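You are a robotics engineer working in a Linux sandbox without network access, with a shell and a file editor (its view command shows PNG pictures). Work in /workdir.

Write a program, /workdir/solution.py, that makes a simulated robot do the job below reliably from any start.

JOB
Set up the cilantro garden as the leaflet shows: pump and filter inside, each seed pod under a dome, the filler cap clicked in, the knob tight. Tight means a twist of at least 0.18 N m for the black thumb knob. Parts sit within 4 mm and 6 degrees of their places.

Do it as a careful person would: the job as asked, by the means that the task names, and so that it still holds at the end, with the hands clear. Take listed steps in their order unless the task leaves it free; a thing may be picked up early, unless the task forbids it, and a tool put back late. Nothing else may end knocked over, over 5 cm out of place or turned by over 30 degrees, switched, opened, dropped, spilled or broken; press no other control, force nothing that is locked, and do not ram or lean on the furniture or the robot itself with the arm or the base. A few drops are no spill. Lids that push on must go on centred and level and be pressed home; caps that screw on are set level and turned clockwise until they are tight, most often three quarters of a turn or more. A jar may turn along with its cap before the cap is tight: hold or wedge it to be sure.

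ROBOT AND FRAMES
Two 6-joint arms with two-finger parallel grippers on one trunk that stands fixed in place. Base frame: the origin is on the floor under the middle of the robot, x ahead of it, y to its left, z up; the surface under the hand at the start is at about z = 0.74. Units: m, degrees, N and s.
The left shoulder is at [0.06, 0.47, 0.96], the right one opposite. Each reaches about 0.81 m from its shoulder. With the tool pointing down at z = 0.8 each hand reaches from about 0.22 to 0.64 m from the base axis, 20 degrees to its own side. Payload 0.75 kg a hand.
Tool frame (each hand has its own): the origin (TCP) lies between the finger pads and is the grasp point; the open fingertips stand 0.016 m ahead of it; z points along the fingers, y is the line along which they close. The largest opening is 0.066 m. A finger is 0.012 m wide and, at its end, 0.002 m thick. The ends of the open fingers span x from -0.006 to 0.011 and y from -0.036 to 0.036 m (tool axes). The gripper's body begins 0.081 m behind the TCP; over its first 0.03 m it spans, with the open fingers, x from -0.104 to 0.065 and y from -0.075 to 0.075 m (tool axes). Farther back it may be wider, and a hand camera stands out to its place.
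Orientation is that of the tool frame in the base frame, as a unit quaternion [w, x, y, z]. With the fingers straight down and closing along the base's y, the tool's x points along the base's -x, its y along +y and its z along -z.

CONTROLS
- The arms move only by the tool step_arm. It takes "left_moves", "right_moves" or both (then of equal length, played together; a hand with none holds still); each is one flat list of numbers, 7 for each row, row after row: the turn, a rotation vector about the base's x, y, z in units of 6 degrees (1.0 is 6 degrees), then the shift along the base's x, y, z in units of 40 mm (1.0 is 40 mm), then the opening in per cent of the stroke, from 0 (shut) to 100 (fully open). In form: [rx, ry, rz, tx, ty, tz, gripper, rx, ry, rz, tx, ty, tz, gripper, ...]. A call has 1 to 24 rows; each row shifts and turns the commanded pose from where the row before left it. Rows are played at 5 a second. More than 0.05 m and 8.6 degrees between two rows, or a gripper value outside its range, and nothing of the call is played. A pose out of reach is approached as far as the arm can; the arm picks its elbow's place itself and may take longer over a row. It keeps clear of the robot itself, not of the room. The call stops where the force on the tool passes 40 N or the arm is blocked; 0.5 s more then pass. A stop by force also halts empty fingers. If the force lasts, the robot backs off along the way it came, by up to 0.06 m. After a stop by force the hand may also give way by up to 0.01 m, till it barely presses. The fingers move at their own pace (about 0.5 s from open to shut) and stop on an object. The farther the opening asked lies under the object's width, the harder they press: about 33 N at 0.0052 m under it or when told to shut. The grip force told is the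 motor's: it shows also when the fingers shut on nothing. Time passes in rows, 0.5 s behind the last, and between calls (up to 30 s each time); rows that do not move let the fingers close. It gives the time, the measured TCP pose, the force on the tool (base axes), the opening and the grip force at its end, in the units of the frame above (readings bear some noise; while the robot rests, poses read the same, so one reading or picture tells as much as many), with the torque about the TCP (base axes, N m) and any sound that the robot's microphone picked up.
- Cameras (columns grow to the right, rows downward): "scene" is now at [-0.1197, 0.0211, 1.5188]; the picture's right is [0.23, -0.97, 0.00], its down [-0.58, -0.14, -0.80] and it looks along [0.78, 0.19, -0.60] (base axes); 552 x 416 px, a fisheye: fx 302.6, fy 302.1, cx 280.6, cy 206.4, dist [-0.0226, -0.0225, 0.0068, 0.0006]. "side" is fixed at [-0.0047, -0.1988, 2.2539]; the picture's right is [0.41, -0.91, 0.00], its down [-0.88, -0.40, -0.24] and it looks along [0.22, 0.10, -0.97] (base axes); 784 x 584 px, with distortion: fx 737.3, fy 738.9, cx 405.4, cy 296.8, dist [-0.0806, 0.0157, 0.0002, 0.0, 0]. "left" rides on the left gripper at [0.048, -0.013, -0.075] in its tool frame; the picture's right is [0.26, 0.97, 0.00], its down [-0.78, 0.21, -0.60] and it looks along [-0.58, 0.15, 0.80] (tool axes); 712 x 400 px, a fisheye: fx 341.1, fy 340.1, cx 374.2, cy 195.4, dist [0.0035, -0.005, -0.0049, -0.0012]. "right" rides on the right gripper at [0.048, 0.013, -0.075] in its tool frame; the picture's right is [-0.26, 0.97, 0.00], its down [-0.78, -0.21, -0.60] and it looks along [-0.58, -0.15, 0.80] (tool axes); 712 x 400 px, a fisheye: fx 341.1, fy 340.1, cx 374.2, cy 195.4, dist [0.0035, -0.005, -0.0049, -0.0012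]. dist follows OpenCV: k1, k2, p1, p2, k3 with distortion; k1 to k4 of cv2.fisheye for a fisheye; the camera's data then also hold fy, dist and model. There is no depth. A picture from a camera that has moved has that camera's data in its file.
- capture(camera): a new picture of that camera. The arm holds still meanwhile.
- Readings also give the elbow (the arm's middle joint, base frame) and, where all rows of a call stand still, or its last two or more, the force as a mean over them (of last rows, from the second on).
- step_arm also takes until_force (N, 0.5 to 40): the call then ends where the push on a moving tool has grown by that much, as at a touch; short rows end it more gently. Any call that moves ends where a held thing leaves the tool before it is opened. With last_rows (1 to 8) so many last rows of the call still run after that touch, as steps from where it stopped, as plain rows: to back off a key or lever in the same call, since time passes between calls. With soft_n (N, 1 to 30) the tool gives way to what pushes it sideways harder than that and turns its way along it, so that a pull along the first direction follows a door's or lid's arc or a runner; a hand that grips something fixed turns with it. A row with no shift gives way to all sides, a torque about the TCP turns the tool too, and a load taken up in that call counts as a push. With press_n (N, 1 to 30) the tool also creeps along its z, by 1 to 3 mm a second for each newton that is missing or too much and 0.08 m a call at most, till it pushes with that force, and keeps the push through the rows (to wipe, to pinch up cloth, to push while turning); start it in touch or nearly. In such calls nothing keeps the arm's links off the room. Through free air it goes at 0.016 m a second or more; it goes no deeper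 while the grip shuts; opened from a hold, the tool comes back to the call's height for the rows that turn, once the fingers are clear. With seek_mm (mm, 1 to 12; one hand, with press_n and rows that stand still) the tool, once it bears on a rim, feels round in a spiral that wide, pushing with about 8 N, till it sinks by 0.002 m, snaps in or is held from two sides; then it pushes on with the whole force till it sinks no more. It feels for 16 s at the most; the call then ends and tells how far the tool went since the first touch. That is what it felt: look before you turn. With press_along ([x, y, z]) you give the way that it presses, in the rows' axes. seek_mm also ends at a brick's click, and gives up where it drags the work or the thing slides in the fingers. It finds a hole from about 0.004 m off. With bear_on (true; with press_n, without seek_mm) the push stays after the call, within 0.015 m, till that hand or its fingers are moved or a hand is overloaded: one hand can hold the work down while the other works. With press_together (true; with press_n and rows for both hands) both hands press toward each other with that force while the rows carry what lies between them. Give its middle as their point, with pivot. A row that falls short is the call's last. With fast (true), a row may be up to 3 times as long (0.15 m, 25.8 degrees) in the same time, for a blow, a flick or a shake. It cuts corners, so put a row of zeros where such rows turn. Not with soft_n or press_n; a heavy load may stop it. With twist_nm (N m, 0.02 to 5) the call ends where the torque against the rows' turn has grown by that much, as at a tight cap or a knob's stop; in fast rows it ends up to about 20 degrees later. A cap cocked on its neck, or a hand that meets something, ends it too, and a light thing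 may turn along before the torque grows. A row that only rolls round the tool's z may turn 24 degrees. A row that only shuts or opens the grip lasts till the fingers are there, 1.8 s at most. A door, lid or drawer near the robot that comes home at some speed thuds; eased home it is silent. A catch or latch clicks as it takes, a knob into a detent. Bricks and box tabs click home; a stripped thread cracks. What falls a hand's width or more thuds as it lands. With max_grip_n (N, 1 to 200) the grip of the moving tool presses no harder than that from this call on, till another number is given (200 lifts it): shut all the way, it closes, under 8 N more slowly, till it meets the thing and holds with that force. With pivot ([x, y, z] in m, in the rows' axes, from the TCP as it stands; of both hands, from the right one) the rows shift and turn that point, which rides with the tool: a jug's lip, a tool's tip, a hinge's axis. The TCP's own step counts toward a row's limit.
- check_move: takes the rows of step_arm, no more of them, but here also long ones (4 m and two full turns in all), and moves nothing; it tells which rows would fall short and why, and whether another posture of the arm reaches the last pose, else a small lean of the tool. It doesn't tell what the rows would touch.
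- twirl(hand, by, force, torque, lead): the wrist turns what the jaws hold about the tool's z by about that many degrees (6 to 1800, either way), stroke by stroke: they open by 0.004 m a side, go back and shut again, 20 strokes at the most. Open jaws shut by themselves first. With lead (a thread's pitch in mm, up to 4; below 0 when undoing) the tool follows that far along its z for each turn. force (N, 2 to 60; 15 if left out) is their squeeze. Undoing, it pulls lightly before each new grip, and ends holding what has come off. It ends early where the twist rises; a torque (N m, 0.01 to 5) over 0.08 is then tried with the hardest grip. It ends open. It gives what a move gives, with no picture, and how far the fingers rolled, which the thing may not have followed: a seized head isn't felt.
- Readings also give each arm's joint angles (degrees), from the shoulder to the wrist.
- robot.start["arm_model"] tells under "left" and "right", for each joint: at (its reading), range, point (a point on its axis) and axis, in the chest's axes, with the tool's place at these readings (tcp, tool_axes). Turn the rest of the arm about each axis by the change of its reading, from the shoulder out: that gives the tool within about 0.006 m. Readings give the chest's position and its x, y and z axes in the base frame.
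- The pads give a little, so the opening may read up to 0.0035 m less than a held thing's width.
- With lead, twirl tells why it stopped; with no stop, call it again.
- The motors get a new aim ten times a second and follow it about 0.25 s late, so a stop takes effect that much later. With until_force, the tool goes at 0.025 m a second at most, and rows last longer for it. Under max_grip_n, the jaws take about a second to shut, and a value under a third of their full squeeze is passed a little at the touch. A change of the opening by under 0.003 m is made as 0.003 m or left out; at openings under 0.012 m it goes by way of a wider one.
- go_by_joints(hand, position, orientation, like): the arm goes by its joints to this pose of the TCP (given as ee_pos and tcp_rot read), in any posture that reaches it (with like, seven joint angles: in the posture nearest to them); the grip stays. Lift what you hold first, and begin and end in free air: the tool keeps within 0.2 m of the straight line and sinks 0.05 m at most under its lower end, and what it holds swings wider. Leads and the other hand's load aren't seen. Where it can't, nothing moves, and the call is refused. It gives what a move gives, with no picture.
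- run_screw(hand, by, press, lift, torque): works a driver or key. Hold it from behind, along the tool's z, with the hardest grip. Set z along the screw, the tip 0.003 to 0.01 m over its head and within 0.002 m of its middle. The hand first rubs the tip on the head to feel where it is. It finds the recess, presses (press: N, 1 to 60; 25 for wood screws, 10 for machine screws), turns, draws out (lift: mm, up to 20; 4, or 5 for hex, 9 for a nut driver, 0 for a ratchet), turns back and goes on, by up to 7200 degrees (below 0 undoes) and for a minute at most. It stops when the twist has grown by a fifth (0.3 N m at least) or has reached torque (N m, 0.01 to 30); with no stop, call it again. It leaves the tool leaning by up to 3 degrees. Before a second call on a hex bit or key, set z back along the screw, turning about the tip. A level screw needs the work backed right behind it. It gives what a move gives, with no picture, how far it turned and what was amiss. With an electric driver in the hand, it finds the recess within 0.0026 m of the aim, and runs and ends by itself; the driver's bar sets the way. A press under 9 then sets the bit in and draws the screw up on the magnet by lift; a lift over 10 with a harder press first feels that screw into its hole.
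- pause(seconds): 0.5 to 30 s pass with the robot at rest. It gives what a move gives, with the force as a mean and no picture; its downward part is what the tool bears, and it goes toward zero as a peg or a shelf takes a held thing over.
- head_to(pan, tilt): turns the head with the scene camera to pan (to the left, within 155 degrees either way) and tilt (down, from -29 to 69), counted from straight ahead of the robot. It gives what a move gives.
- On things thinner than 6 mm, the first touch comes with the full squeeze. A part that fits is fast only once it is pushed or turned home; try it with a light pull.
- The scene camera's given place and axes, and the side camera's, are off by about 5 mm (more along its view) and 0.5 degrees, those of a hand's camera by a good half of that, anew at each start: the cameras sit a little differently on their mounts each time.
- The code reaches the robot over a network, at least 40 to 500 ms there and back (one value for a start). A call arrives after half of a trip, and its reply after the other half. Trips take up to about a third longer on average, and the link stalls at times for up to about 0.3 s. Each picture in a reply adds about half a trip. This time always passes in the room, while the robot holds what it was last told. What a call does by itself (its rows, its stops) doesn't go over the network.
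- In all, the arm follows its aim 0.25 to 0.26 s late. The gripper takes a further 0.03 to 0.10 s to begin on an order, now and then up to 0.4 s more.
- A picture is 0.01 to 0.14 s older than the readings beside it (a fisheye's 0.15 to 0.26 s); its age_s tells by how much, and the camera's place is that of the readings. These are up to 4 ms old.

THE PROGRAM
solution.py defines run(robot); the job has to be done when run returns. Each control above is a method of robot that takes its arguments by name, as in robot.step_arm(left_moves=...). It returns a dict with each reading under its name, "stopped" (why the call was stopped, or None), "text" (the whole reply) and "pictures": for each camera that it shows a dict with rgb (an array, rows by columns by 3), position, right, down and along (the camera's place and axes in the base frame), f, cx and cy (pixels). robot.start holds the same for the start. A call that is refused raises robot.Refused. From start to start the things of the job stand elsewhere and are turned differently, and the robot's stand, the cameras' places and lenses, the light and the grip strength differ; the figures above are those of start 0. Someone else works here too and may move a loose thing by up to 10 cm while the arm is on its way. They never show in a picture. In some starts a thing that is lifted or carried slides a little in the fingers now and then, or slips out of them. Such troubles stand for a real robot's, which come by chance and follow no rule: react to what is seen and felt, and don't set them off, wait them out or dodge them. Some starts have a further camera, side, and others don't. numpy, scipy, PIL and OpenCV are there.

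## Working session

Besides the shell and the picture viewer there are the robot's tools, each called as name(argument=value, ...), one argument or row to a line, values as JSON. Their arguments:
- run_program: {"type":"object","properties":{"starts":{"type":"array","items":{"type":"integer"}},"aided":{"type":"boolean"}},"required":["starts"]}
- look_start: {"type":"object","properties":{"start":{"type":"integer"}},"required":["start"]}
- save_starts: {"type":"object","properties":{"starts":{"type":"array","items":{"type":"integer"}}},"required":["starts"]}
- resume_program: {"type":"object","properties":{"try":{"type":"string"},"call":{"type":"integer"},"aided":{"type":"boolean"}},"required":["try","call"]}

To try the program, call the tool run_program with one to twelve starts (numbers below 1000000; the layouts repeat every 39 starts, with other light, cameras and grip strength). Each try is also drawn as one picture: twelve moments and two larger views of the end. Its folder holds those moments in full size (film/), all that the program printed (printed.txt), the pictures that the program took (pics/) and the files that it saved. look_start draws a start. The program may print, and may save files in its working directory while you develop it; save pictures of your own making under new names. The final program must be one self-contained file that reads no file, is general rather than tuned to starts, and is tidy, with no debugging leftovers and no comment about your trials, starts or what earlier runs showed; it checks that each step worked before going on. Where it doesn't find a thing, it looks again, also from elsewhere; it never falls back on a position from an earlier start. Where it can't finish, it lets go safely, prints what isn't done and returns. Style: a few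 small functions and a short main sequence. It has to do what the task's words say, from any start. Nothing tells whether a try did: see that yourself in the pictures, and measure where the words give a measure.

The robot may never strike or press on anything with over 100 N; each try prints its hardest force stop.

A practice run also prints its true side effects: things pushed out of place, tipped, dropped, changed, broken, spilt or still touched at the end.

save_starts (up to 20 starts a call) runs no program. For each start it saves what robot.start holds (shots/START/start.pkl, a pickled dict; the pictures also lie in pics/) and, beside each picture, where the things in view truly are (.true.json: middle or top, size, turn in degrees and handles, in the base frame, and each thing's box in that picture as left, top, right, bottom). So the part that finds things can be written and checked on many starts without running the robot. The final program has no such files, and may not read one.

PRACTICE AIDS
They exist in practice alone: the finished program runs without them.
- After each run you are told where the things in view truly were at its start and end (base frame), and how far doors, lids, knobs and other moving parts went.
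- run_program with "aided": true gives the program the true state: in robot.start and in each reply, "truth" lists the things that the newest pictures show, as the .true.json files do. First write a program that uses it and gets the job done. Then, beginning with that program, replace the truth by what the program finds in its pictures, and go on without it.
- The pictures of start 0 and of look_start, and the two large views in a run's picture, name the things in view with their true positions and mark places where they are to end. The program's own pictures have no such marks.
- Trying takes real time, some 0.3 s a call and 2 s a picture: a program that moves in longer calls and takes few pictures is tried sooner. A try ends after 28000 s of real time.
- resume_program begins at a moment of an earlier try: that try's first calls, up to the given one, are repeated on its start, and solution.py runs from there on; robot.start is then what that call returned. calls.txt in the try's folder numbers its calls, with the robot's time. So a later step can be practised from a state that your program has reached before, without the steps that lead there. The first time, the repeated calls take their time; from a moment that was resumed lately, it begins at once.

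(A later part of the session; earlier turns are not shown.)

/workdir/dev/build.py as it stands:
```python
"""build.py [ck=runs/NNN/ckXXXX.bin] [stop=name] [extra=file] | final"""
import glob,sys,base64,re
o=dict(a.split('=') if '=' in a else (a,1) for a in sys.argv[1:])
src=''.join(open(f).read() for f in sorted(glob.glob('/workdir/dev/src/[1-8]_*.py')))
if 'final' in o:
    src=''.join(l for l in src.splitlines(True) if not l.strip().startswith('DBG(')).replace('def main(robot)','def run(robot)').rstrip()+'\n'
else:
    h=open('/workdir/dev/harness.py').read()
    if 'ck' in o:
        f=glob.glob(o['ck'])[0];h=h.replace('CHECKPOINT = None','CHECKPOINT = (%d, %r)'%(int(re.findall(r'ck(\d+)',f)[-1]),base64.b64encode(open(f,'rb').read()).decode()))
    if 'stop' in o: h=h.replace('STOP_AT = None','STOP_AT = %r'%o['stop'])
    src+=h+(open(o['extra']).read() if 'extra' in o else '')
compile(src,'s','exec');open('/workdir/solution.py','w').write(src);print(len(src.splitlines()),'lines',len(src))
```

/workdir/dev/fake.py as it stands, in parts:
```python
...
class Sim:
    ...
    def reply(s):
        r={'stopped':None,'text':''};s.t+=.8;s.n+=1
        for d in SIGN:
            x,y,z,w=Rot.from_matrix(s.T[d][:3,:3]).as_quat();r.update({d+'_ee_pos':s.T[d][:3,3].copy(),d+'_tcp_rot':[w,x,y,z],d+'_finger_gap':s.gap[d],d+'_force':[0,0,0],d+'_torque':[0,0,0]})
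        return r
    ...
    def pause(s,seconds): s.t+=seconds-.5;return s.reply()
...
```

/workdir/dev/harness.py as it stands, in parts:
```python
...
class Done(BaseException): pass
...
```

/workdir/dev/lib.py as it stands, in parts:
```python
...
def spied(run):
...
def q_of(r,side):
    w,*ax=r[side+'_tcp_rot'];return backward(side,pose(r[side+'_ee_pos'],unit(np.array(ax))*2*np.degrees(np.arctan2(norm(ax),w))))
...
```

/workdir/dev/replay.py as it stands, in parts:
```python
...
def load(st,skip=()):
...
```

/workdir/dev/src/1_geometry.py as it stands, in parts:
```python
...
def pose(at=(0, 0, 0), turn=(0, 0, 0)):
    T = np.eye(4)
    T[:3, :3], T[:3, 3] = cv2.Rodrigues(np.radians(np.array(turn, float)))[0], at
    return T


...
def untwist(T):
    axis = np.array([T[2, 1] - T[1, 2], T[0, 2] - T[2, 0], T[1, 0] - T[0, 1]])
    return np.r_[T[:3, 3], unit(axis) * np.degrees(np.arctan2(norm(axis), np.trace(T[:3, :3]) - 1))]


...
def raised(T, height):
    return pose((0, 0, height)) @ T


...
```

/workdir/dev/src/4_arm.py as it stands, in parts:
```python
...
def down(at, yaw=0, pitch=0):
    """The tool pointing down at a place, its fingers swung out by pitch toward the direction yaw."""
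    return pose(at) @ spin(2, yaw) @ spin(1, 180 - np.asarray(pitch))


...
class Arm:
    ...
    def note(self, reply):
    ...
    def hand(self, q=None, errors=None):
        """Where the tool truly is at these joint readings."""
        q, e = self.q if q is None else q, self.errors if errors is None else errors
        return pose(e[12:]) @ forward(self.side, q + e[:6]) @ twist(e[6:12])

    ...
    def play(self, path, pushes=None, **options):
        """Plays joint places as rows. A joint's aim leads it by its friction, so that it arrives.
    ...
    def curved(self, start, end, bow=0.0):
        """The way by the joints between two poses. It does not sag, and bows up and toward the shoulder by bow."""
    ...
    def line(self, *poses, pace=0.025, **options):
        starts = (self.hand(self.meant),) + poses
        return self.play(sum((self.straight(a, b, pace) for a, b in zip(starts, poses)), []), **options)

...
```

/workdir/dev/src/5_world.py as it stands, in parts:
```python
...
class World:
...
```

resume_program(
  try="019_start9",
  call=554,
  aided=true,
)

```text
start 9: the program ran to its end; ended at 1179 s after 148 calls; force stops 0; side effects: none; picture: runs/026_start9/film.png
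truly, at the start (base frame, m): garden tank middle [0.427, 0.03, 0.78], turned -90.0 degrees; water pump middle [0.633, 0.193, 0.762], turned -51.0 degrees; blue filter middle [0.228, 0.486, 0.759], turned 164.0 degrees; green deck middle [0.249, 0.027, 0.755], turned -95.0 degrees; net basket middle [0.453, -0.238, 0.762], turned -133.0 degrees; cilantro seed pod middle [0.388, -0.378, 0.764], turned -36.0 degrees; clear dome middle [0.569, -0.04, 0.759], turned -158.0 degrees; net basket middle [0.544, -0.423, 0.762], turned -66.0 degrees; cilantro seed pod middle [0.472, -0.161, 0.764], turned -2.0 degrees; clear dome middle [0.265, -0.349, 0.759], turned 147.0 degrees; net basket middle [0.49, -0.345, 0.762], turned -137.0 degrees; cilantro seed pod middle [0.55, -0.131, 0.764], turned 22.0 degrees; clear dome middle [0.373, -0.231, 0.759], turned -66.0 degrees; net basket middle [0.39, -0.505, 0.762], turned 77.0 degrees; cilantro seed pod middle [0.412, -0.154, 0.764], turned -168.0 degrees; clear dome middle [0.291, -0.223, 0.759], turned -69.0 degrees
truly, at the end (base frame, m): garden tank middle [0.334, 0.041, 0.78], turned -84.0 degrees; green deck middle [0.333, 0.041, 0.821], turned -84.0 degrees; net basket middle [0.348, -0.018, 0.802], turned -97.0 degrees; cilantro seed pod middle [0.355, -0.073, 0.808], turned -1.0 degrees; clear dome middle [0.334, 0.101, 0.833], turned -136.0 degrees; net basket middle [0.328, 0.157, 0.802], turned 50.0 degrees; cilantro seed pod middle [0.328, 0.157, 0.808], turned -50.0 degrees; clear dome middle [0.348, -0.018, 0.833], turned 94.0 degrees; net basket middle [0.355, -0.073, 0.802], turned -99.0 degrees; cilantro seed pod middle [0.335, 0.101, 0.808], turned 59.0 degrees; clear dome middle [0.354, -0.073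, 0.833], turned -46.0 degrees; net basket middle [0.335, 0.101, 0.802], turned -98.0 degrees; cilantro seed pod middle [0.349, -0.018, 0.808], turned -145.0 degrees; clear dome middle [0.327, 0.157, 0.833], turned -123.0 degrees; level stick middle [0.289, 0.125, 0.802], turned 103.0 degrees; lamp post middle [0.376, 0.045, 0.87], turned 96.0 degrees
```

```bash
cd /workdir/runs/026_start9; cat log.txt | cut -c1-170 | grep -vE "locate|route|plan|recall"
```

```text
 554     0 step    ===== post cpu 0
 561   969 grip    post left gap 25.0 grip 33.0 [-0.5 -0.0 1.8 | 0.0 -0.0 -0.2]
 566   983 hold    post share 0.88 [0.5 -0.5 -4.3 | -0.0 0.0 0.1]
 567   985 over    post to home (2.2 2.1 43.5 | 10.1 -7.0 0.4) to aim (0.2 0.1 -0.4 | 0.1 0.1 0.4) gap 25.0 F [-1.8  4.4  0.1] 
 568   989 in      post to home (0.3 -2.1 31.8 | -0.1 0.1 -0.1) to aim (0.3 -2.1 -0.2 | -0.1 0.1 -0.1) gap 25.0 F [ 2.3 -1.3  1.7] 
 570   993 in      post to home (1.4 0.2 -3.4 | 0.1 -0.2 -0.2) to aim (1.4 0.2 -3.4 | 0.1 -0.2 -0.2) gap 25.0 F [ 3.08 -3.26  3.78] 
 576   999 seat    post (-0.3 0.2 -0.7 | -0.8 0.2 0.8) 1.5
 576   999 step    ===== lamp cpu 5
 586  1021 grip    lamp left gap 43.5 grip 32.6 [-0.7 0.1 1.6 | 0.3 -0.2 -0.0]
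 590  1028 hold    lamp share 0.97 [-0.3 0.2 -0.4 | -0.0 1.2 0.1]
 592  1031 over    lamp to home (1.6 1.8 20.2 | -5.0 6.9 0.1) to aim (-0.2 0.1 1.3 | -0.0 -0.1 0.1) gap 43.5 F [ 4.5 -6.5 -0.6] 
 593  1034 in      lamp to home (-0.7 0.5 17.5 | 0.8 -0.7 0.0) to aim (-0.7 0.5 9.2 | 0.8 -0.7 0.0) gap 43.5 F [ 2.3 -4.1  5.7] 
 596  1036 hold    lamp share 0.98 [-0.0 0.0 0.0 | -0.0 0.1 -0.0]
 598  1039 over    lamp to home (2.3 2.0 18.6 | -5.2 6.9 -0.2) to aim (0.7 0.5 -0.2 | -0.2 -0.1 -0.2) gap 43.5 F [ 3.5 -7.  -1.4] 
 599  1042 in      lamp to home (-2.2 -2.0 6.5 | 0.0 0.2 0.1) to aim (-2.2 -2.0 -1.8 | 0.0 0.2 0.1) gap 43.5 F [ 2.7 -3.7 -0.7] 
 600  1044 in      lamp to home (-2.1 -2.0 1.5 | 0.3 -0.3 0.0) to aim (-2.1 -2.0 1.5 | 0.3 -0.3 0.0) gap 43.5 F [ 3.2  -4.87  4.59] 
 606  1051 seat    lamp (-0.2 0.9 -0.0 | 2.3 -0.9 0.1) 1.6
 606  1051 step    ===== knob cpu 10
 616  1070 grip    knob left gap 28.8 grip 32.3 [-0.9 1.4 0.5 | -0.2 0.1 -0.1]
 620  1078 hold    knob share 0.83 [0.3 0.6 -0.7 | -0.6 0.1 0.0]
 622  1080 over    knob to home (1.5 -0.2 20.6 | -0.1 -0.1 -0.1) to aim (0.3 -0.5 1.6 | -0.1 -0.1 -0.1) gap 28.8 F [ 3.4 -6.   0.1] 
 623  1082 in      knob to home (-0.6 1.0 5.1 | -0.2 -0.8 0.1) to aim (-0.6 1.0 5.1 | -0.2 -0.8 0.1) gap 29.0 F [ 2.48 -3.89  0.42] 
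 624  1083 start   [0. 0. 0.] gap 29.0 [ 6. -6.  1.] tz 0.00 47.2 tot 0 
 626  1087 turn    [-0.5  0.4  0.3] gap 29.0 [ 2. -4. -4.] tz -0.07 92.7 tot 45 
 627  1090 turn    [-1.3  0.2  1. ] gap 28.8 [ 0. -1. -6.] tz -0.06 137.5 tot 90 
 633  1103 regrip  [-4.1 -1.4  7.6] gap 0.0 [ 0. -4.  1.] tz 0.06 -140.3 tot 90 
 634  1106 turn    [-2.9  0.4  5.3] gap 0.0 [ 1. -4.  3.] tz -0.02 -96.0 tot 135 
 635  1108 turn    [-3.9  0.4  3. ] gap 0.0 [ 0. -4.  3.] tz -0.05 -51.6 tot 179 
 636  1111 turn    [-4.1  0.3  2.7] gap 0.0 [-0. -2.  3.] tz -0.02 -6.3 tot 224 
 637  1114 turn    [-3.3  0.8  1.9] gap 0.0 [-0. -0.  1.] tz -0.04 39.1 tot 270 
 638  1116 turn    [-1.6  4.3  1.3] gap 0.0 [-4.  4.  2.] tz -0.12 84.2 tot 315 
 639  1119 turn    [-2.8  6.2  2.8] gap 0.0 [-6.  7. -2.] tz -0.01 129.8 tot 360 
 645  1131 regrip  [1.6 0.1 6.6] gap 25.7 [ 4. -5.  0.] tz 0.08 -140.5 tot 360 
   call 646 step_arm ['stopped in row 10 (left hand): the held thing left the tool; the commanded pose is now the measured one'] {}
 646  1134 turn    [-4.2 -3.8  4.1] gap 0.0 [ 3. -4.  1.] tz 0.04 -96.6 tot 404 stopped in row 10 (left hand): the held thing left the tool; the commanded pose is now the
      [([0.334, 0.041, 0.78], -84.0), ([0.377, 0.047, 0.87], 96.0)]
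 650  1137 fine    [-5.1 -3.   4. ] gap 0.0 [-0.  1. -0.] tz -0.01 -94.2 tot 407 
 651  1138 fine    [-5.1 -2.5  4.8] gap 0.0 [-3.  4. -1.] tz -0.04 -91.3 tot 410 
 652  1139 fine    [-6.3 -2.8  6.3] gap 0.0 [-4.  4. -2.] tz -0.04 -88.1 tot 413 
 653  1140 fine    [-5.8 -3.2  6.5] gap 0.0 [-2.  3. -1.] tz -0.03 -85.4 tot 415 
 654  1141 fine    [-5.8 -4.1  6.5] gap 0.0 [ 0.  0. -0.] tz -0.03 -82.1 tot 419 
 655  1142 fine    [-5.6 -4.   6.5] gap 0.0 [-2.  2.  0.] tz -0.05 -79.5 tot 421 
      [([0.334, 0.041, 0.78], -84.0), ([0.377, 0.045, 0.87], 96.0)]
 659  1144 fine    [-6.2 -3.7  6.5] gap 0.0 [-1.  2.  0.] tz -0.09 -76.1 tot 424 
 660  1145 fine    [-5.2 -4.7  5.8] gap 0.0 [ 1. -3.  1.] tz -0.05 -73.2 tot 427 
 661  1146 fine    [-6.3 -4.   5.6] gap 0.0 [-1.  0.  0.] tz -0.04 -70.1 tot 431 
 662  1147 fine    [-5.9 -4.   5.5] gap 0.0 [ 1. -2.  1.] tz -0.04 -67.1 tot 433 
 663  1148 fine    [-6.7 -3.8  5.5] gap 0.0 [ 0. -1. -0.] tz -0.05 -64.1 tot 436 
 664  1149 fine    [-6.3 -4.6  3.8] gap 0.0 [ 2. -3.  3.] tz -0.04 -61.0 tot 440 
      [([0.334, 0.041, 0.78], -84.0), ([0.377, 0.045, 0.87], 96.0)]
 668  1152 fine    [-6.7 -3.7  3.8] gap 0.0 [-2.  1. -1.] tz -0.01 -58.3 tot 442 
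 669  1153 fine    [-6.9 -4.2  6. ] gap 0.0 [-1.  0.  0.] tz -0.05 -55.2 tot 445 
 670  1154 fine    [-7.4 -4.4  5.7] gap 0.0 [-2.  0. -0.] tz -0.04 -51.7 tot 449 
 671  1155 fine    [-7.  -5.   5.5] gap 0.0 [ 1. -4.  3.] tz -0.02 -48.7 tot 452 
 672  1156 fine    [-6.8 -4.9  5.4] gap 0.0 [ 1. -0.  1.] tz -0.05 -46.1 tot 454 
 673  1157 fine    [-7.7 -4.3  5.5] gap 0.0 [ 1. -1.  1.] tz -0.06 -43.1 tot 457 
      [([0.334, 0.041, 0.78], -84.0), ([0.376, 0.045, 0.87], 96.0)]
 677  1159 fine    [-7.5 -4.1  5.5] gap 0.0 [ 1. -1.  1.] tz -0.04 -40.1 tot 461 
 678  1160 fine    [-7.2 -4.7  5.1] gap 0.0 [ 1. -3.  2.] tz 0.00 -37.1 tot 464 
 679  1161 fine    [-7.3 -4.2  5.1] gap 0.0 [-3.  1. -1.] tz -0.01 -34.3 tot 466 
 680  1162 fine    [-7.3 -4.3  6.2] gap 0.0 [-1.  1.  0.] tz -0.05 -31.2 tot 469 
 681  1163 fine    [-6.6 -5.1  6. ] gap 0.0 [ 2. -3.  2.] tz -0.01 -27.9 tot 473 
 682  1164 fine    [-7.2 -4.3  5.7] gap 0.0 [ 0. -1.  0.] tz -0.05 -24.7 tot 476 
      [([0.334, 0.041, 0.78], -84.0), ([0.376, 0.045, 0.87], 96.0)]
 686  1167 fine    [-7.  -3.8  5.7] gap 0.0 [-2.  2. -0.] tz -0.04 -22.1 tot 479 
 687  1168 fine    [-7.5 -3.5  4.8] gap 0.0 [-1.  1. -1.] tz -0.02 -18.9 tot 482 
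 688  1169 fine    [-6.9 -4.4  4.6] gap 0.0 [-0. -0. -0.] tz -0.04 -16.1 tot 484 
 689  1170 fine    [-6.7 -4.5  4.6] gap 0.0 [ 1. -1.  1.] tz -0.07 -12.9 tot 488 
 690  1171 fine    [-6.9 -4.6  6.2] gap 0.0 [-0. -1. -0.] tz -0.06 -9.8 tot 491 
 691  1172 fine    [-7.2 -3.6  6.1] gap 0.0 [-1.  1. -0.] tz -0.03 -6.9 tot 494 
      [([0.334, 0.041, 0.78], -84.0), ([0.376, 0.045, 0.87], 96.0)]
      [([0.334, 0.041, 0.78], -84.0), ([0.376, 0.045, 0.87], 96.0)]
 698  1176 open    [-14.2 -10.2   5.9] gap 43.0 [-1. -3.  3.] tz 0.01 -6.6 tot 494 
      [([0.334, 0.041, 0.78], -84.0), ([0.376, 0.045, 0.87], 96.0)]
END call 702 clock 1178 real time 476 cpu 14
```

```bash
cd /workdir/dev; . ~/.env; cat > a.py <<'E'
from lib import *
S=spied('026_start9')
for n in list(range(621,647)):
    r=S.get(n)
    if r and 'left_ee_pos' in r: print(r['head'][:60].ljust(62),q_of(r,'left').round(1),r['left_ee_pos'],r['left_force'],r['left_finger_gap'])
E
python a.py; python sh.py 026_start9 620 632 644 648 701 702 s=1.1 k=3 raw=1
```

```text
622 1079.7 real 1.6 step_arm {'left_moves': 1}                 [-54.8  34.6  52.    0.7  91.5  47.5] [0.3645, 0.042, 0.9905] [3.4, -6.0, 0.1] 0.0288
623 1082.1 real 6.1 step_arm {'left_moves': 9}                 [-54.8  33.4  57.2   0.9  86.9  47.2] [0.364, 0.044, 0.9748] [3.2, -4.2, -1.4] 0.029
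624 1083.3 real 3.2 step_arm {'left_moves': 3}                 [-54.8  33.2  57.7   0.9  86.5  47.2] [0.3644, 0.0443, 0.9745] [5.6, -6.4, 1.0] 0.029
625 1084.3 real 3.2 step_arm {'left_moves': 2}                 [-54.8  33.1  57.9   1.   86.3  47.2] [0.3644, 0.0444, 0.9744] [5.1, -7.6, 1.9] 0.029
626 1087.3 real 7.4 step_arm {'left_moves': 10, 'twist_nm':    [-54.3  32.6  58.5  -0.3  85.8  92.7] [0.3638, 0.0449, 0.9749] [2.3, -4.1, -4.1] 0.029
627 1090.0 real 7.1 step_arm {'left_moves': 10, 'twist_nm':    [-54.2  33.7  56.4  -1.   88.1 137.5] [0.3631, 0.0448, 0.9758] [0.5, -1.2, -6.4] 0.0288
628 1091.4 real 3.4 step_arm {'left_moves': 1}                 [-54.2  33.7  56.5  -0.6  88.  137.4] [0.3635, 0.0453, 0.9756] [-0.7, 0.6, -0.4] 0.0418
629 1096.8 real 6.0 step_arm {'left_moves': 24}                [-54.9  33.2  56.5   2.7  88.9 -30. ] [0.3659, 0.0507, 0.9804] [-0.8, 1.9, -0.3] 0.042
630 1100.7 real 9.3 step_arm {'left_moves': 16}                [ -55.6   35.5   52.1   -0.2   91.8 -139.6] [0.3558, 0.0368, 0.9822] [0.7, -7.7, 1.6] 0.0423
631 1101.8 real 2.2 pause {'seconds': 0.5}                     [ -55.6   35.4   52.3   -0.2   91.6 -139.8] [0.3556, 0.0366, 0.9822] [1.4, -7.4, 0.6] 0.042
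633 1103.0 real 3.2 step_arm {'left_moves': 1}                 [ -54.9   35.4   52.2    0.2   92.4 -140.3] [0.3606, 0.0433, 0.9824] [-1.2, 0.4, 0.0] 0.0
634 1105.7 real 5.9 step_arm {'left_moves': 10, 'twist_nm':    [-55.1  35.2  53.1   1.4  91.7 -96. ] [0.362, 0.045, 0.9799] [0.6, -3.7, 2.8] 0.0
635 1108.3 real 5.5 step_arm {'left_moves': 10, 'twist_nm':    [-55.6  34.4  54.9   2.4  90.  -51.6] [0.3609, 0.0448, 0.9775] [0.3, -4.2, 3.2] 0.0
636 1110.9 real 5.4 step_arm {'left_moves': 10, 'twist_nm':    [-55.7  33.4  56.7   2.3  88.2  -6.3] [0.3605, 0.0446, 0.9771] [-0.4, -1.6, 2.6] 0.0
637 1113.5 real 5.8 step_arm {'left_moves': 10, 'twist_nm':    [-55.2  32.7  58.1   1.4  86.7  39.1] [0.3611, 0.0451, 0.9763] [-0.3, -0.5, 0.7] 0.0
638 1116.1 real 5.8 step_arm {'left_moves': 10, 'twist_nm':    [-54.4  32.7  58.2   0.2  87.2  84.2] [0.3627, 0.0487, 0.9759] [-3.8, 3.7, 1.5] 0.0
639 1118.8 real 5.6 step_arm {'left_moves': 10, 'twist_nm':    [-53.8  33.1  57.2  -1.2  88.9 129.8] [0.3615, 0.0507, 0.9776] [-6.5, 6.9, -2.3] 0.0
640 1119.8 real 2.1 step_arm {'left_moves': 1}                 [-53.8  33.   56.9  -0.9  88.3 130.3] [0.3638, 0.0488, 0.9798] [-1.3, 3.0, -1.1] 0.0418
641 1125.2 real 3.3 step_arm {'left_moves': 24}                [-54.8  33.5  55.7   2.8  89.7 -37.3] [0.3672, 0.0515, 0.9814] [-2.6, 4.8, -1.5] 0.0418
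642 1128.8 real 4.8 step_arm {'left_moves': 15}                [ -54.7   35.1   53.     0.3   91.6 -140.2] [0.3626, 0.0443, 0.9808] [2.1, -3.6, 1.5] 0.042
643 1129.9 real 2.3 pause {'seconds': 0.5}                     [ -54.7   35.3   52.8    0.3   91.7 -140.4] [0.3627, 0.0443, 0.9807] [2.3, -4.3, 1.6] 0.042
645 1131.1 real 2.9 step_arm {'left_moves': 1}                 [ -54.4   35.3   52.6    0.3   91.4 -140.5] [0.3663, 0.0448, 0.9813] [4.3, -6.0, 0.0] 0.0257
646 1134.1 real 7.3 step_arm {'left_moves': 10, 'twist_nm':    [-55.5  35.7  52.5   1.5  91.6 -96.6] [0.3607, 0.0408, 0.9787] [3.0, -3.9, 1.3] 0.0
```

View /workdir/tmp/m.png

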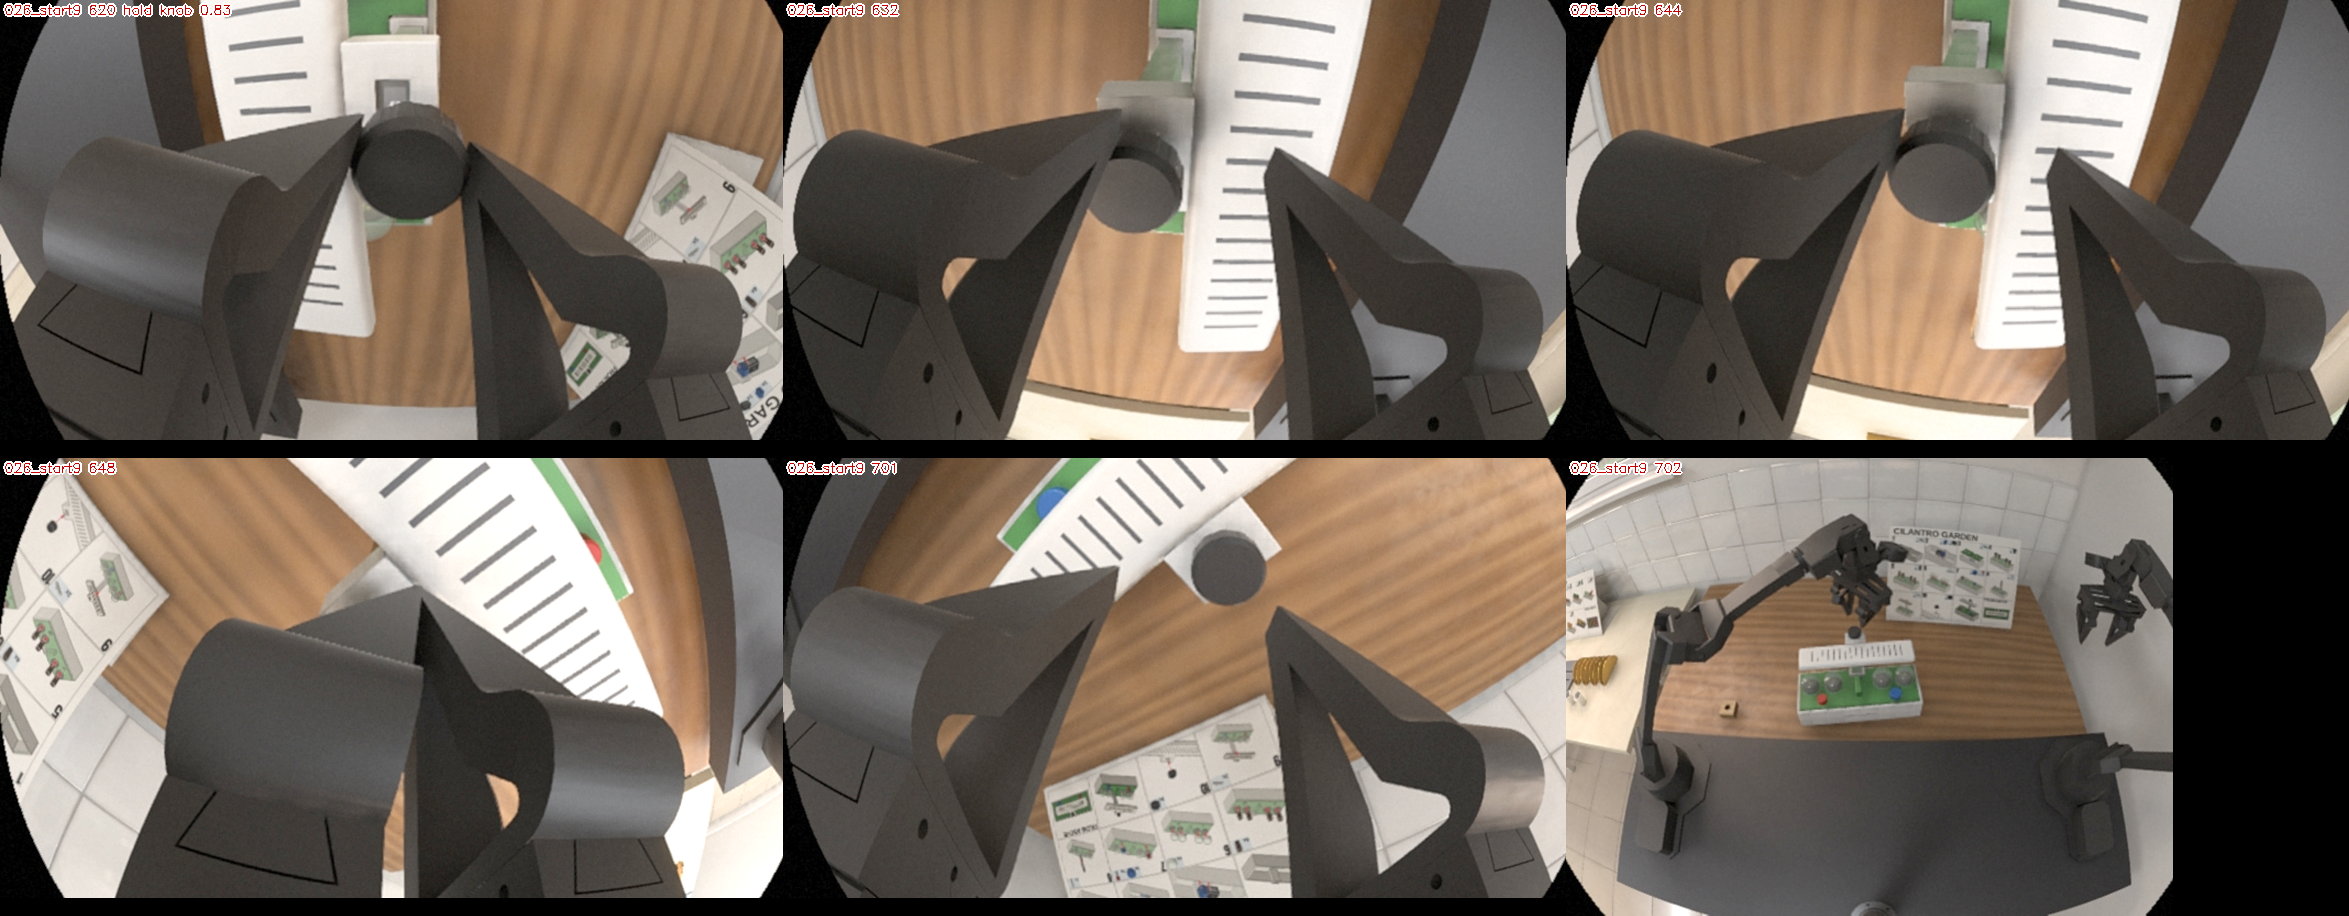

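```bash
cd /workdir/dev; . ~/.env; python - <<'E'
import pickle,numpy as np
for s in range(12):
    d=pickle.load(open(f'/workdir/shots/{s}/start.pkl','rb'));print(s,d['left_tcp_rot'],d['right_tcp_rot'],d['left_ee_pos'],d['right_ee_pos'])
E
cat > x.py <<'E'

def main(robot):
    world=World(robot);arm=world.arms[0];other=world.arms[1]
    other.play(other.curved(other.hand(), down((0.25,-0.42,1.1))))
    C=[down((0,0,0))]
    send=Arm.send
    def tracked(self,rows,**o):
        for r in rows: C[0]=pose(turn=np.array(r[:3])*6)@C[0]
        return send(self,rows,**o)
    Arm.send=tracked
    def st(tag): print(tag.ljust(8),((arm.hand()-H)[:3,3]*1e3).round(1),arm.q.round(1),'cmd-meas',untwist(C[0]@inv(arm.hand()))[3:].round(2),arm.reply['stopped'] or '')
    def sweep(z):
        for a in (-90,-90,90,90,90,-90):
            arm.send([[*(z*np.sign(a)*3),0,0,0,100]]*5);st('roll')
    T=down((.365,.04,.98),-100);arm.play(arm.curved(arm.hand(),raised(T,.02)));arm.line(T);H=arm.hand();st('at')
    sweep(C[0][:3,2])
    send(arm,[[*(C[0][:3,2]*2),0,0,0,100]]*5,twist_nm=.02);st('twist')
    if not arm.reply['stopped']: 
        send(arm,[[0,0,0,.2,0,0,100]]*5,until_force=.5);st('force')
    print(arm.reply['text'][-400:])
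    arm.note(robot.pause(seconds=1));st('pause');H=arm.hand();sweep(C[0][:3,2])
    r=arm.reply
    arm.note(robot.go_by_joints(hand='left',position=[.365,.04,.98],orientation=[0,0.7071,0.7071,0]));H=arm.hand();st('go');print(arm.reply['left_ee_pos'],arm.reply['left_tcp_rot'])
    sweep(np.array([0,0,-1.]))
    raise Done()
E
python build.py extra=x.py
```

```text
0 [-0.006, 0.003, 1.0, 0.009] [-0.007, -0.001, 1.0, -0.007] [0.3375, 0.1056, 1.0438] [0.3121, -0.1672, 1.0958]
1 [-0.007, 0.002, 1.0, 0.01] [-0.008, -0.002, 1.0, -0.007] [0.3377, 0.1042, 1.0227] [0.3767, -0.1786, 0.9672]
2 [-0.007, 0.003, 1.0, 0.009] [-0.006, -0.003, 1.0, -0.008] [0.3315, 0.1214, 1.0046] [0.3143, -0.1615, 1.086]
3 [-0.006, 0.002, 1.0, 0.009] [-0.007, -0.001, 1.0, -0.006] [0.2799, 0.0737, 1.0522] [0.3437, -0.2385, 1.0632]
4 [-0.007, 0.002, 1.0, 0.008] [-0.006, -0.003, 1.0, -0.01] [0.3111, 0.1693, 1.0477] [0.3423, -0.0795, 0.965]
5 [-0.006, 0.002, 1.0, 0.009] [-0.007, -0.002, 1.0, -0.008] [0.3307, 0.1269, 1.0399] [0.323, -0.1429, 1.01]
6 [-0.007, 0.001, 1.0, 0.007] [-0.006, -0.003, 1.0, -0.009] [0.3606, 0.2122, 1.0326] [0.336, -0.106, 1.0443]
7 [-0.007, 0.003, 1.0, 0.011] [-0.009, -0.001, 1.0, -0.001] [0.3522, -0.0061, 0.9632] [0.38, -0.4422, 1.0615]
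8 [-0.007, 0.003, 1.0, 0.009] [-0.009, -0.002, 1.0, -0.007] [0.3338, 0.1166, 1.0456] [0.383, -0.1644, 0.9658]
9 [-0.008, 0.001, 1.0, 0.008] [-0.007, -0.002, 1.0, -0.009] [0.389, 0.1512, 0.9658] [0.3316, -0.1195, 1.0321]
10 [-0.005, 0.002, 1.0, 0.01] [-0.005, -0.002, 1.0, -0.01] [0.2624, 0.1239, 1.0885] [0.2743, -0.0909, 1.066]
11 [-0.007, 0.001, 1.0, 0.008] [-0.01, 0.001, 1.0, -0.001] [0.323, 0.145, 1.0442] [0.3948, -0.4697, 1.0341]
1645 lines 83195
```

run_program(
  starts=[9,2],
  aided=true,
)

```text
start 9: the program ran to its end; ended at 44 s after 25 calls; force stops 0; side effects: none; picture: runs/027_start9/film.png
truly, at the start (base frame, m): garden tank middle [0.427, 0.03, 0.78], turned -90.0 degrees; water pump middle [0.633, 0.193, 0.762], turned -51.0 degrees; blue filter middle [0.228, 0.486, 0.759], turned 164.0 degrees; green deck middle [0.249, 0.027, 0.755], turned -95.0 degrees; net basket middle [0.453, -0.238, 0.762], turned -133.0 degrees; cilantro seed pod middle [0.388, -0.378, 0.764], turned -36.0 degrees; clear dome middle [0.569, -0.04, 0.759], turned -158.0 degrees; net basket middle [0.544, -0.423, 0.762], turned -66.0 degrees; cilantro seed pod middle [0.472, -0.161, 0.764], turned -2.0 degrees; clear dome middle [0.265, -0.349, 0.759], turned 147.0 degrees; net basket middle [0.49, -0.345, 0.762], turned -137.0 degrees; cilantro seed pod middle [0.55, -0.131, 0.764], turned 22.0 degrees; clear dome middle [0.373, -0.231, 0.759], turned -66.0 degrees; net basket middle [0.39, -0.505, 0.762], turned 77.0 degrees; cilantro seed pod middle [0.412, -0.154, 0.764], turned -168.0 degrees; clear dome middle [0.291, -0.223, 0.759], turned -69.0 degrees
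truly, at the end (base frame, m): garden tank middle [0.427, 0.03, 0.78], turned -90.0 degrees; water pump middle [0.633, 0.193, 0.762], turned -51.0 degrees; blue filter middle [0.228, 0.486, 0.759], turned 164.0 degrees; green deck middle [0.249, 0.027, 0.755], turned -95.0 degrees; net basket middle [0.453, -0.238, 0.762], turned -133.0 degrees; cilantro seed pod middle [0.388, -0.378, 0.764], turned -36.0 degrees; clear dome middle [0.569, -0.04, 0.759], turned -158.0 degrees; net basket middle [0.544, -0.423, 0.762], turned -66.0 degrees; cilantro seed pod middle [0.472, -0.161, 0.764], turned -2.0 degrees; clear dome middle [0.265, -0.349, 0.759], turned 147.0 degrees; net basket middle [0.49, -0.345, 0.762], turned -137.0 degrees; cilantro seed pod middle [0.55, -0.131, 0.764], turned 22.0 degrees; clear dome middle [0.373, -0.231, 0.759], turned -66.0 degrees; net basket middle [0.39, -0.505, 0.762], turned 77.0 degrees; cilantro seed pod middle [0.412, -0.154, 0.764], turned -168.0 degrees; clear dome middle [0.291, -0.223, 0.759], turned -69.0 degrees

start 2: the program ran to its end; ended at 43 s after 25 calls; force stops 0; side effects: none; picture: runs/027_start2/film.png
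truly, at the start (base frame, m): garden tank middle [0.59, 0.084, 0.78], turned 97.0 degrees; water pump middle [0.406, 0.168, 0.762], turned 151.0 degrees; blue filter middle [0.294, 0.364, 0.759], turned 95.0 degrees; green deck middle [0.301, 0.114, 0.755], turned -88.0 degrees; net basket middle [0.483, -0.367, 0.762], turned -166.0 degrees; cilantro seed pod middle [0.534, -0.442, 0.764], turned -130.0 degrees; clear dome middle [0.627, -0.169, 0.759], turned 68.0 degrees; net basket middle [0.556, -0.364, 0.762], turned 65.0 degrees; cilantro seed pod middle [0.658, -0.245, 0.764], turned 80.0 degrees; clear dome middle [0.524, -0.238, 0.759], turned 145.0 degrees; net basket middle [0.331, -0.108, 0.762], turned -127.0 degrees; cilantro seed pod middle [0.248, -0.126, 0.764], turned -78.0 degrees; clear dome middle [0.337, -0.334, 0.759], turned 48.0 degrees; net basket middle [0.447, -0.135, 0.762], turned 56.0 degrees; cilantro seed pod middle [0.552, -0.164, 0.764], turned 17.0 degrees; clear dome middle [0.408, 0.039, 0.759], turned -8.0 degrees
truly, at the end (base frame, m): garden tank middle [0.59, 0.084, 0.78], turned 97.0 degrees; water pump middle [0.406, 0.168, 0.762], turned 151.0 degrees; blue filter middle [0.294, 0.364, 0.759], turned 95.0 degrees; green deck middle [0.301, 0.114, 0.755], turned -88.0 degrees; net basket middle [0.483, -0.367, 0.762], turned -166.0 degrees; cilantro seed pod middle [0.534, -0.442, 0.764], turned -130.0 degrees; clear dome middle [0.627, -0.169, 0.759], turned 68.0 degrees; net basket middle [0.556, -0.364, 0.762], turned 65.0 degrees; cilantro seed pod middle [0.658, -0.245, 0.764], turned 80.0 degrees; clear dome middle [0.524, -0.238, 0.759], turned 145.0 degrees; net basket middle [0.331, -0.108, 0.762],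 turned -127.0 degrees; cilantro seed pod middle [0.248, -0.126, 0.764], turned -78.0 degrees; clear dome middle [0.337, -0.334, 0.759], turned 48.0 degrees; net basket middle [0.447, -0.135, 0.762], turned 56.0 degrees; cilantro seed pod middle [0.552, -0.164, 0.764], turned 17.0 degrees; clear dome middle [0.408, 0.039, 0.759], turned -8.0 degrees
```

```bash
cd /workdir/runs/; cat 027_start9/log.txt 027_start2/log.txt | cut -c1-170
```

```text
at       [0. 0. 0.] [-54.6  37.2  49.2   0.1  93.7  45.6] cmd-meas [-2.08 -1.83  0.06] 
roll     [-1.4  1.2  0.1] [-54.7  36.3  50.7   0.4  92.7 -44. ] cmd-meas [-2.   -1.37  0.58] 
roll     [-0.5 -0.2  2.7] [ -54.8   36.5   49.9    0.5   93.1 -134.2] cmd-meas [-1.78 -1.12  0.46] 
roll     [-2.4  0.4  1.2] [-54.8  36.3  50.6   0.4  92.8 -45.4] cmd-meas [-1.86 -1.4  -0.68] 
roll     [-2.6  0.8  1.9] [-54.8  36.4  50.3   0.2  93.2  44.6] cmd-meas [-1.96 -1.61 -0.68] 
roll     [-2.3  0.4  3.1] [-54.8  36.3  50.1   0.4  93.2 134.7] cmd-meas [-1.86 -1.4  -0.57] 
roll     [-2.5  0.1  3.5] [-54.8  36.2  50.2   0.3  93.1  45.9] cmd-meas [-1.72 -1.37  0.63] 
twist    [-1.2 -0.8  3.9] [-54.8  36.3  50.1   0.4  92.8 104.8] cmd-meas [-2.7   0.25 59.5 ] 
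   call 11 step_arm ["stopped in row 2 (left hand): the force on the tool changed by as much as was asked; the commanded pose now lies on the row's line, as far along as 
force    [ 0.1 -1.4  6.5] [-54.7  36.5  49.3   0.4  93.2 105.4] cmd-meas [-2.6   0.51 59.96] stopped in row 2 (left hand): the force on the tool changed by as much as was
4.3]
right_elbow: [-0.0381, -0.495, 1.2489]
left joints allow a turn about the tool's z of: [70.0, -280.0]
chest position: [-0.0, -0.0001, 0.9601]
chest axes: [[1.0, 0.0, 0.0], [0.0, 1.0, 0.0], [0.0, 0.0, 1.0]]
head pan, tilt: [-7.4, 64.4]
stopped in row 2 (left hand): the force on the tool changed by as much as was asked; the commanded pose now lies on the row's line, as far along as the tool got
pause    [-0.  -1.3  6.2] [-54.7  36.4  49.4   0.4  93.1 105.4] cmd-meas [-2.6   0.51 59.96] 
roll     [-1.5  0.8 -3.8] [-54.8  36.3  50.3   0.2  92.7  15.9] cmd-meas [-2.65  0.06 60.52] 
roll     [-0.9  1.  -7.2] [-54.7  36.3  51.    0.3  92.  -74.2] cmd-meas [-2.73  0.1  60.44] 
roll     [-2.4  1.2 -4.7] [-54.8  36.2  50.6   0.   92.7  14.6] cmd-meas [-2.54 -0.22 59.28] 
roll     [-1.6  1.5 -3.3] [-54.7  36.3  50.3   0.3  92.9 104.5] cmd-meas [-2.73 -0.1  59.16] 
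   call 17 step_arm ['left hand out of reach, approached as far as the arm can: row 5 (row 5: joint 6 at its end (1 is at the shoulder); short by 0.001 m and 18.0 degrees
roll     [-0.7  0.  -3.2] [-55.   36.3  50.2   0.8  92.5 174.9] cmd-meas [-2.6   0.19 39.68] 
roll     [-2.8 -0.4 -2.1] [-55.   36.2  50.1   0.4  92.8  86.2] cmd-meas [-2.33 -0.18 41.11] 
go       [0. 0. 0.] [-55.   37.4  50.6  -0.   92.8  35.7] cmd-meas [-2.45 -2.43 -9.43] 
[0.3619, 0.0388, 0.9728] [-0.007, 0.711, 0.703, 0.001]
roll     [-0.2  0.3 -2.9] [-55.   37.6  50.8  -0.   92.8 -53.8] cmd-meas [ 1.02 -2.37 -8.96] 
roll     [-0.3  1.1 -3.3] [ -54.9   37.6   50.8   -0.1   92.9 -144.1] cmd-meas [ 0.63  1.2  -9.26] 
roll     [-0.6  1.8 -4.1] [-54.9  37.6  50.9  -0.1  93.  -55.2] cmd-meas [  0.67  -2.66 -10.46] 
roll     [ 0.7  0.6 -2.8] [-54.9  37.7  50.6   0.   92.9  34.8] cmd-meas [ -2.77  -2.58 -10.41] 
roll     [ 0.6  1.9 -3.5] [-54.9  37.7  50.7   0.1  93.1 124.8] cmd-meas [ -3.35   1.05 -10.39] 
roll     [ 0.4  1.8 -4.4] [-54.9  37.8  50.7   0.1  93.1  35.9] cmd-meas [-3.21 -2.77 -9.28] 
END call 25 clock 44 real time 34 cpu 1
at       [0. 0. 0.] [-54.5  36.7  50.1  -0.3  93.   45.7] cmd-meas [-1.57 -1.84 -0.26] 
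roll     [-0.6  1.8 -1.2] [-54.6  36.   51.5   0.1  92.1 -43.5] cmd-meas [-1.72 -1.38  0.64] 
roll     [-1.   1.6  0.3] [ -54.8   36.1   51.1    0.4   92.5 -133.5] cmd-meas [-1.93 -1.22  0.78] 
roll     [-1.3  1.2  0.3] [-54.8  36.1  51.1   0.3  92.4 -44.7] cmd-meas [-1.8  -1.27 -0.4 ] 
roll     [-2.   1.1  3.1] [-54.8  36.1  50.6   0.   93.   45.4] cmd-meas [-1.7  -1.5  -0.36] 
roll     [-1.1  1.7  2.1] [-54.8  36.1  50.7   0.4  92.9 135.3] cmd-meas [-1.92 -1.26 -0.4 ] 
roll     [-1.6  1.   2.7] [-54.8  36.   50.7   0.1  92.8  46.8] cmd-meas [-1.7  -1.31  1.11] 
twist    [-1.4  0.7  3.9] [-54.8  36.1  50.5   0.1  92.9 105.4] cmd-meas [-2.54  0.05 59.67] 
   call 11 step_arm ["stopped in row 2 (left hand): the force on the tool changed by as much as was asked; the commanded pose now lies on the row's line, as far along as 
force    [-0.8 -0.2  5.6] [-54.8  36.1  50.    0.1  93.  105.9] cmd-meas [-2.44  0.31 60.14] stopped in row 2 (left hand): the force on the tool changed by as much as was
14.1]
right_elbow: [-0.039, -0.494, 1.2479]
left joints allow a turn about the tool's z of: [70.0, -280.0]
chest position: [0.0001, -0.0001, 0.96]
chest axes: [[1.0, 0.0, 0.0], [0.0, 1.0, 0.0], [0.0, 0.0, 1.0]]
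head pan, tilt: [-1.1, 51.9]
stopped in row 2 (left hand): the force on the tool changed by as much as was asked; the commanded pose now lies on the row's line, as far along as the tool got
pause    [-0.8  0.5  5.6] [-54.8  36.1  50.    0.3  93.2 105.9] cmd-meas [-2.7   0.25 60.14] 
roll     [-0.6 -0.3 -0.8] [-54.8  35.9  50.5   0.2  92.8  16.6] cmd-meas [-2.49  0.32 60.93] 
roll     [ 0.3 -0.8 -1.9] [-54.8  36.   50.7   0.3  92.3 -73.4] cmd-meas [-2.5   0.59 60.83] 
roll     [-0.7 -1.1 -1.8] [-54.8  36.   50.6  -0.1  92.5  15.2] cmd-meas [-2.24  0.27 59.53] 
roll     [-1.1  0.4 -1.7] [-54.8  35.9  50.7   0.1  92.8 105.2] cmd-meas [-2.54  0.05 59.45] 
   call 17 step_arm ['left hand out of reach, approached as far as the arm can: row 5 (row 5: joint 6 at its end (1 is at the shoulder); short by 0.001 m and 18.0 degrees
roll     [ 0.4  0.4 -1.8] [-54.8  35.9  50.7   0.5  92.5 174.7] cmd-meas [-2.39 -0.05 38.92] 
roll     [-1.3  0.8 -0.1] [-54.8  35.8  50.5   0.2  93.1  86. ] cmd-meas [-2.35 -0.38 40.34] 
go       [0. 0. 0.] [-54.8  37.4  50.4   0.1  93.   35.9] cmd-meas [-2.58 -2.22 -9.85] 
[0.3636, 0.0402, 0.974] [-0.007, 0.711, 0.703, 0.002]
roll     [-0.4  0.  -4.6] [-54.8  37.6  50.9  -0.   92.6 -54. ] cmd-meas [ 0.9  -2.42 -9.72] 
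roll     [-1.1  1.  -5.5] [ -54.8   37.6   51.1   -0.    92.8 -144.1] cmd-meas [ 0.52  1.1  -9.84] 
roll     [-1.2  1.3 -5.5] [-54.8  37.5  51.2  -0.   92.9 -55.4] cmd-meas [  0.56  -2.59 -11.1 ] 
roll     [-0.7  0.5 -3.1] [-54.8  37.5  50.7  -0.1  93.   34.6] cmd-meas [ -2.84  -2.62 -11.14] 
roll     [-0.3  0.4 -3.2] [-54.7  37.7  50.5  -0.1  93.1 124.8] cmd-meas [ -3.     1.09 -10.92] 
roll     [-1.   1.5 -5.1] [-54.7  37.6  51.   -0.   93.   35.9] cmd-meas [-3.2  -2.73 -9.85] 
END call 25 clock 43 real time 33 cpu 1
```

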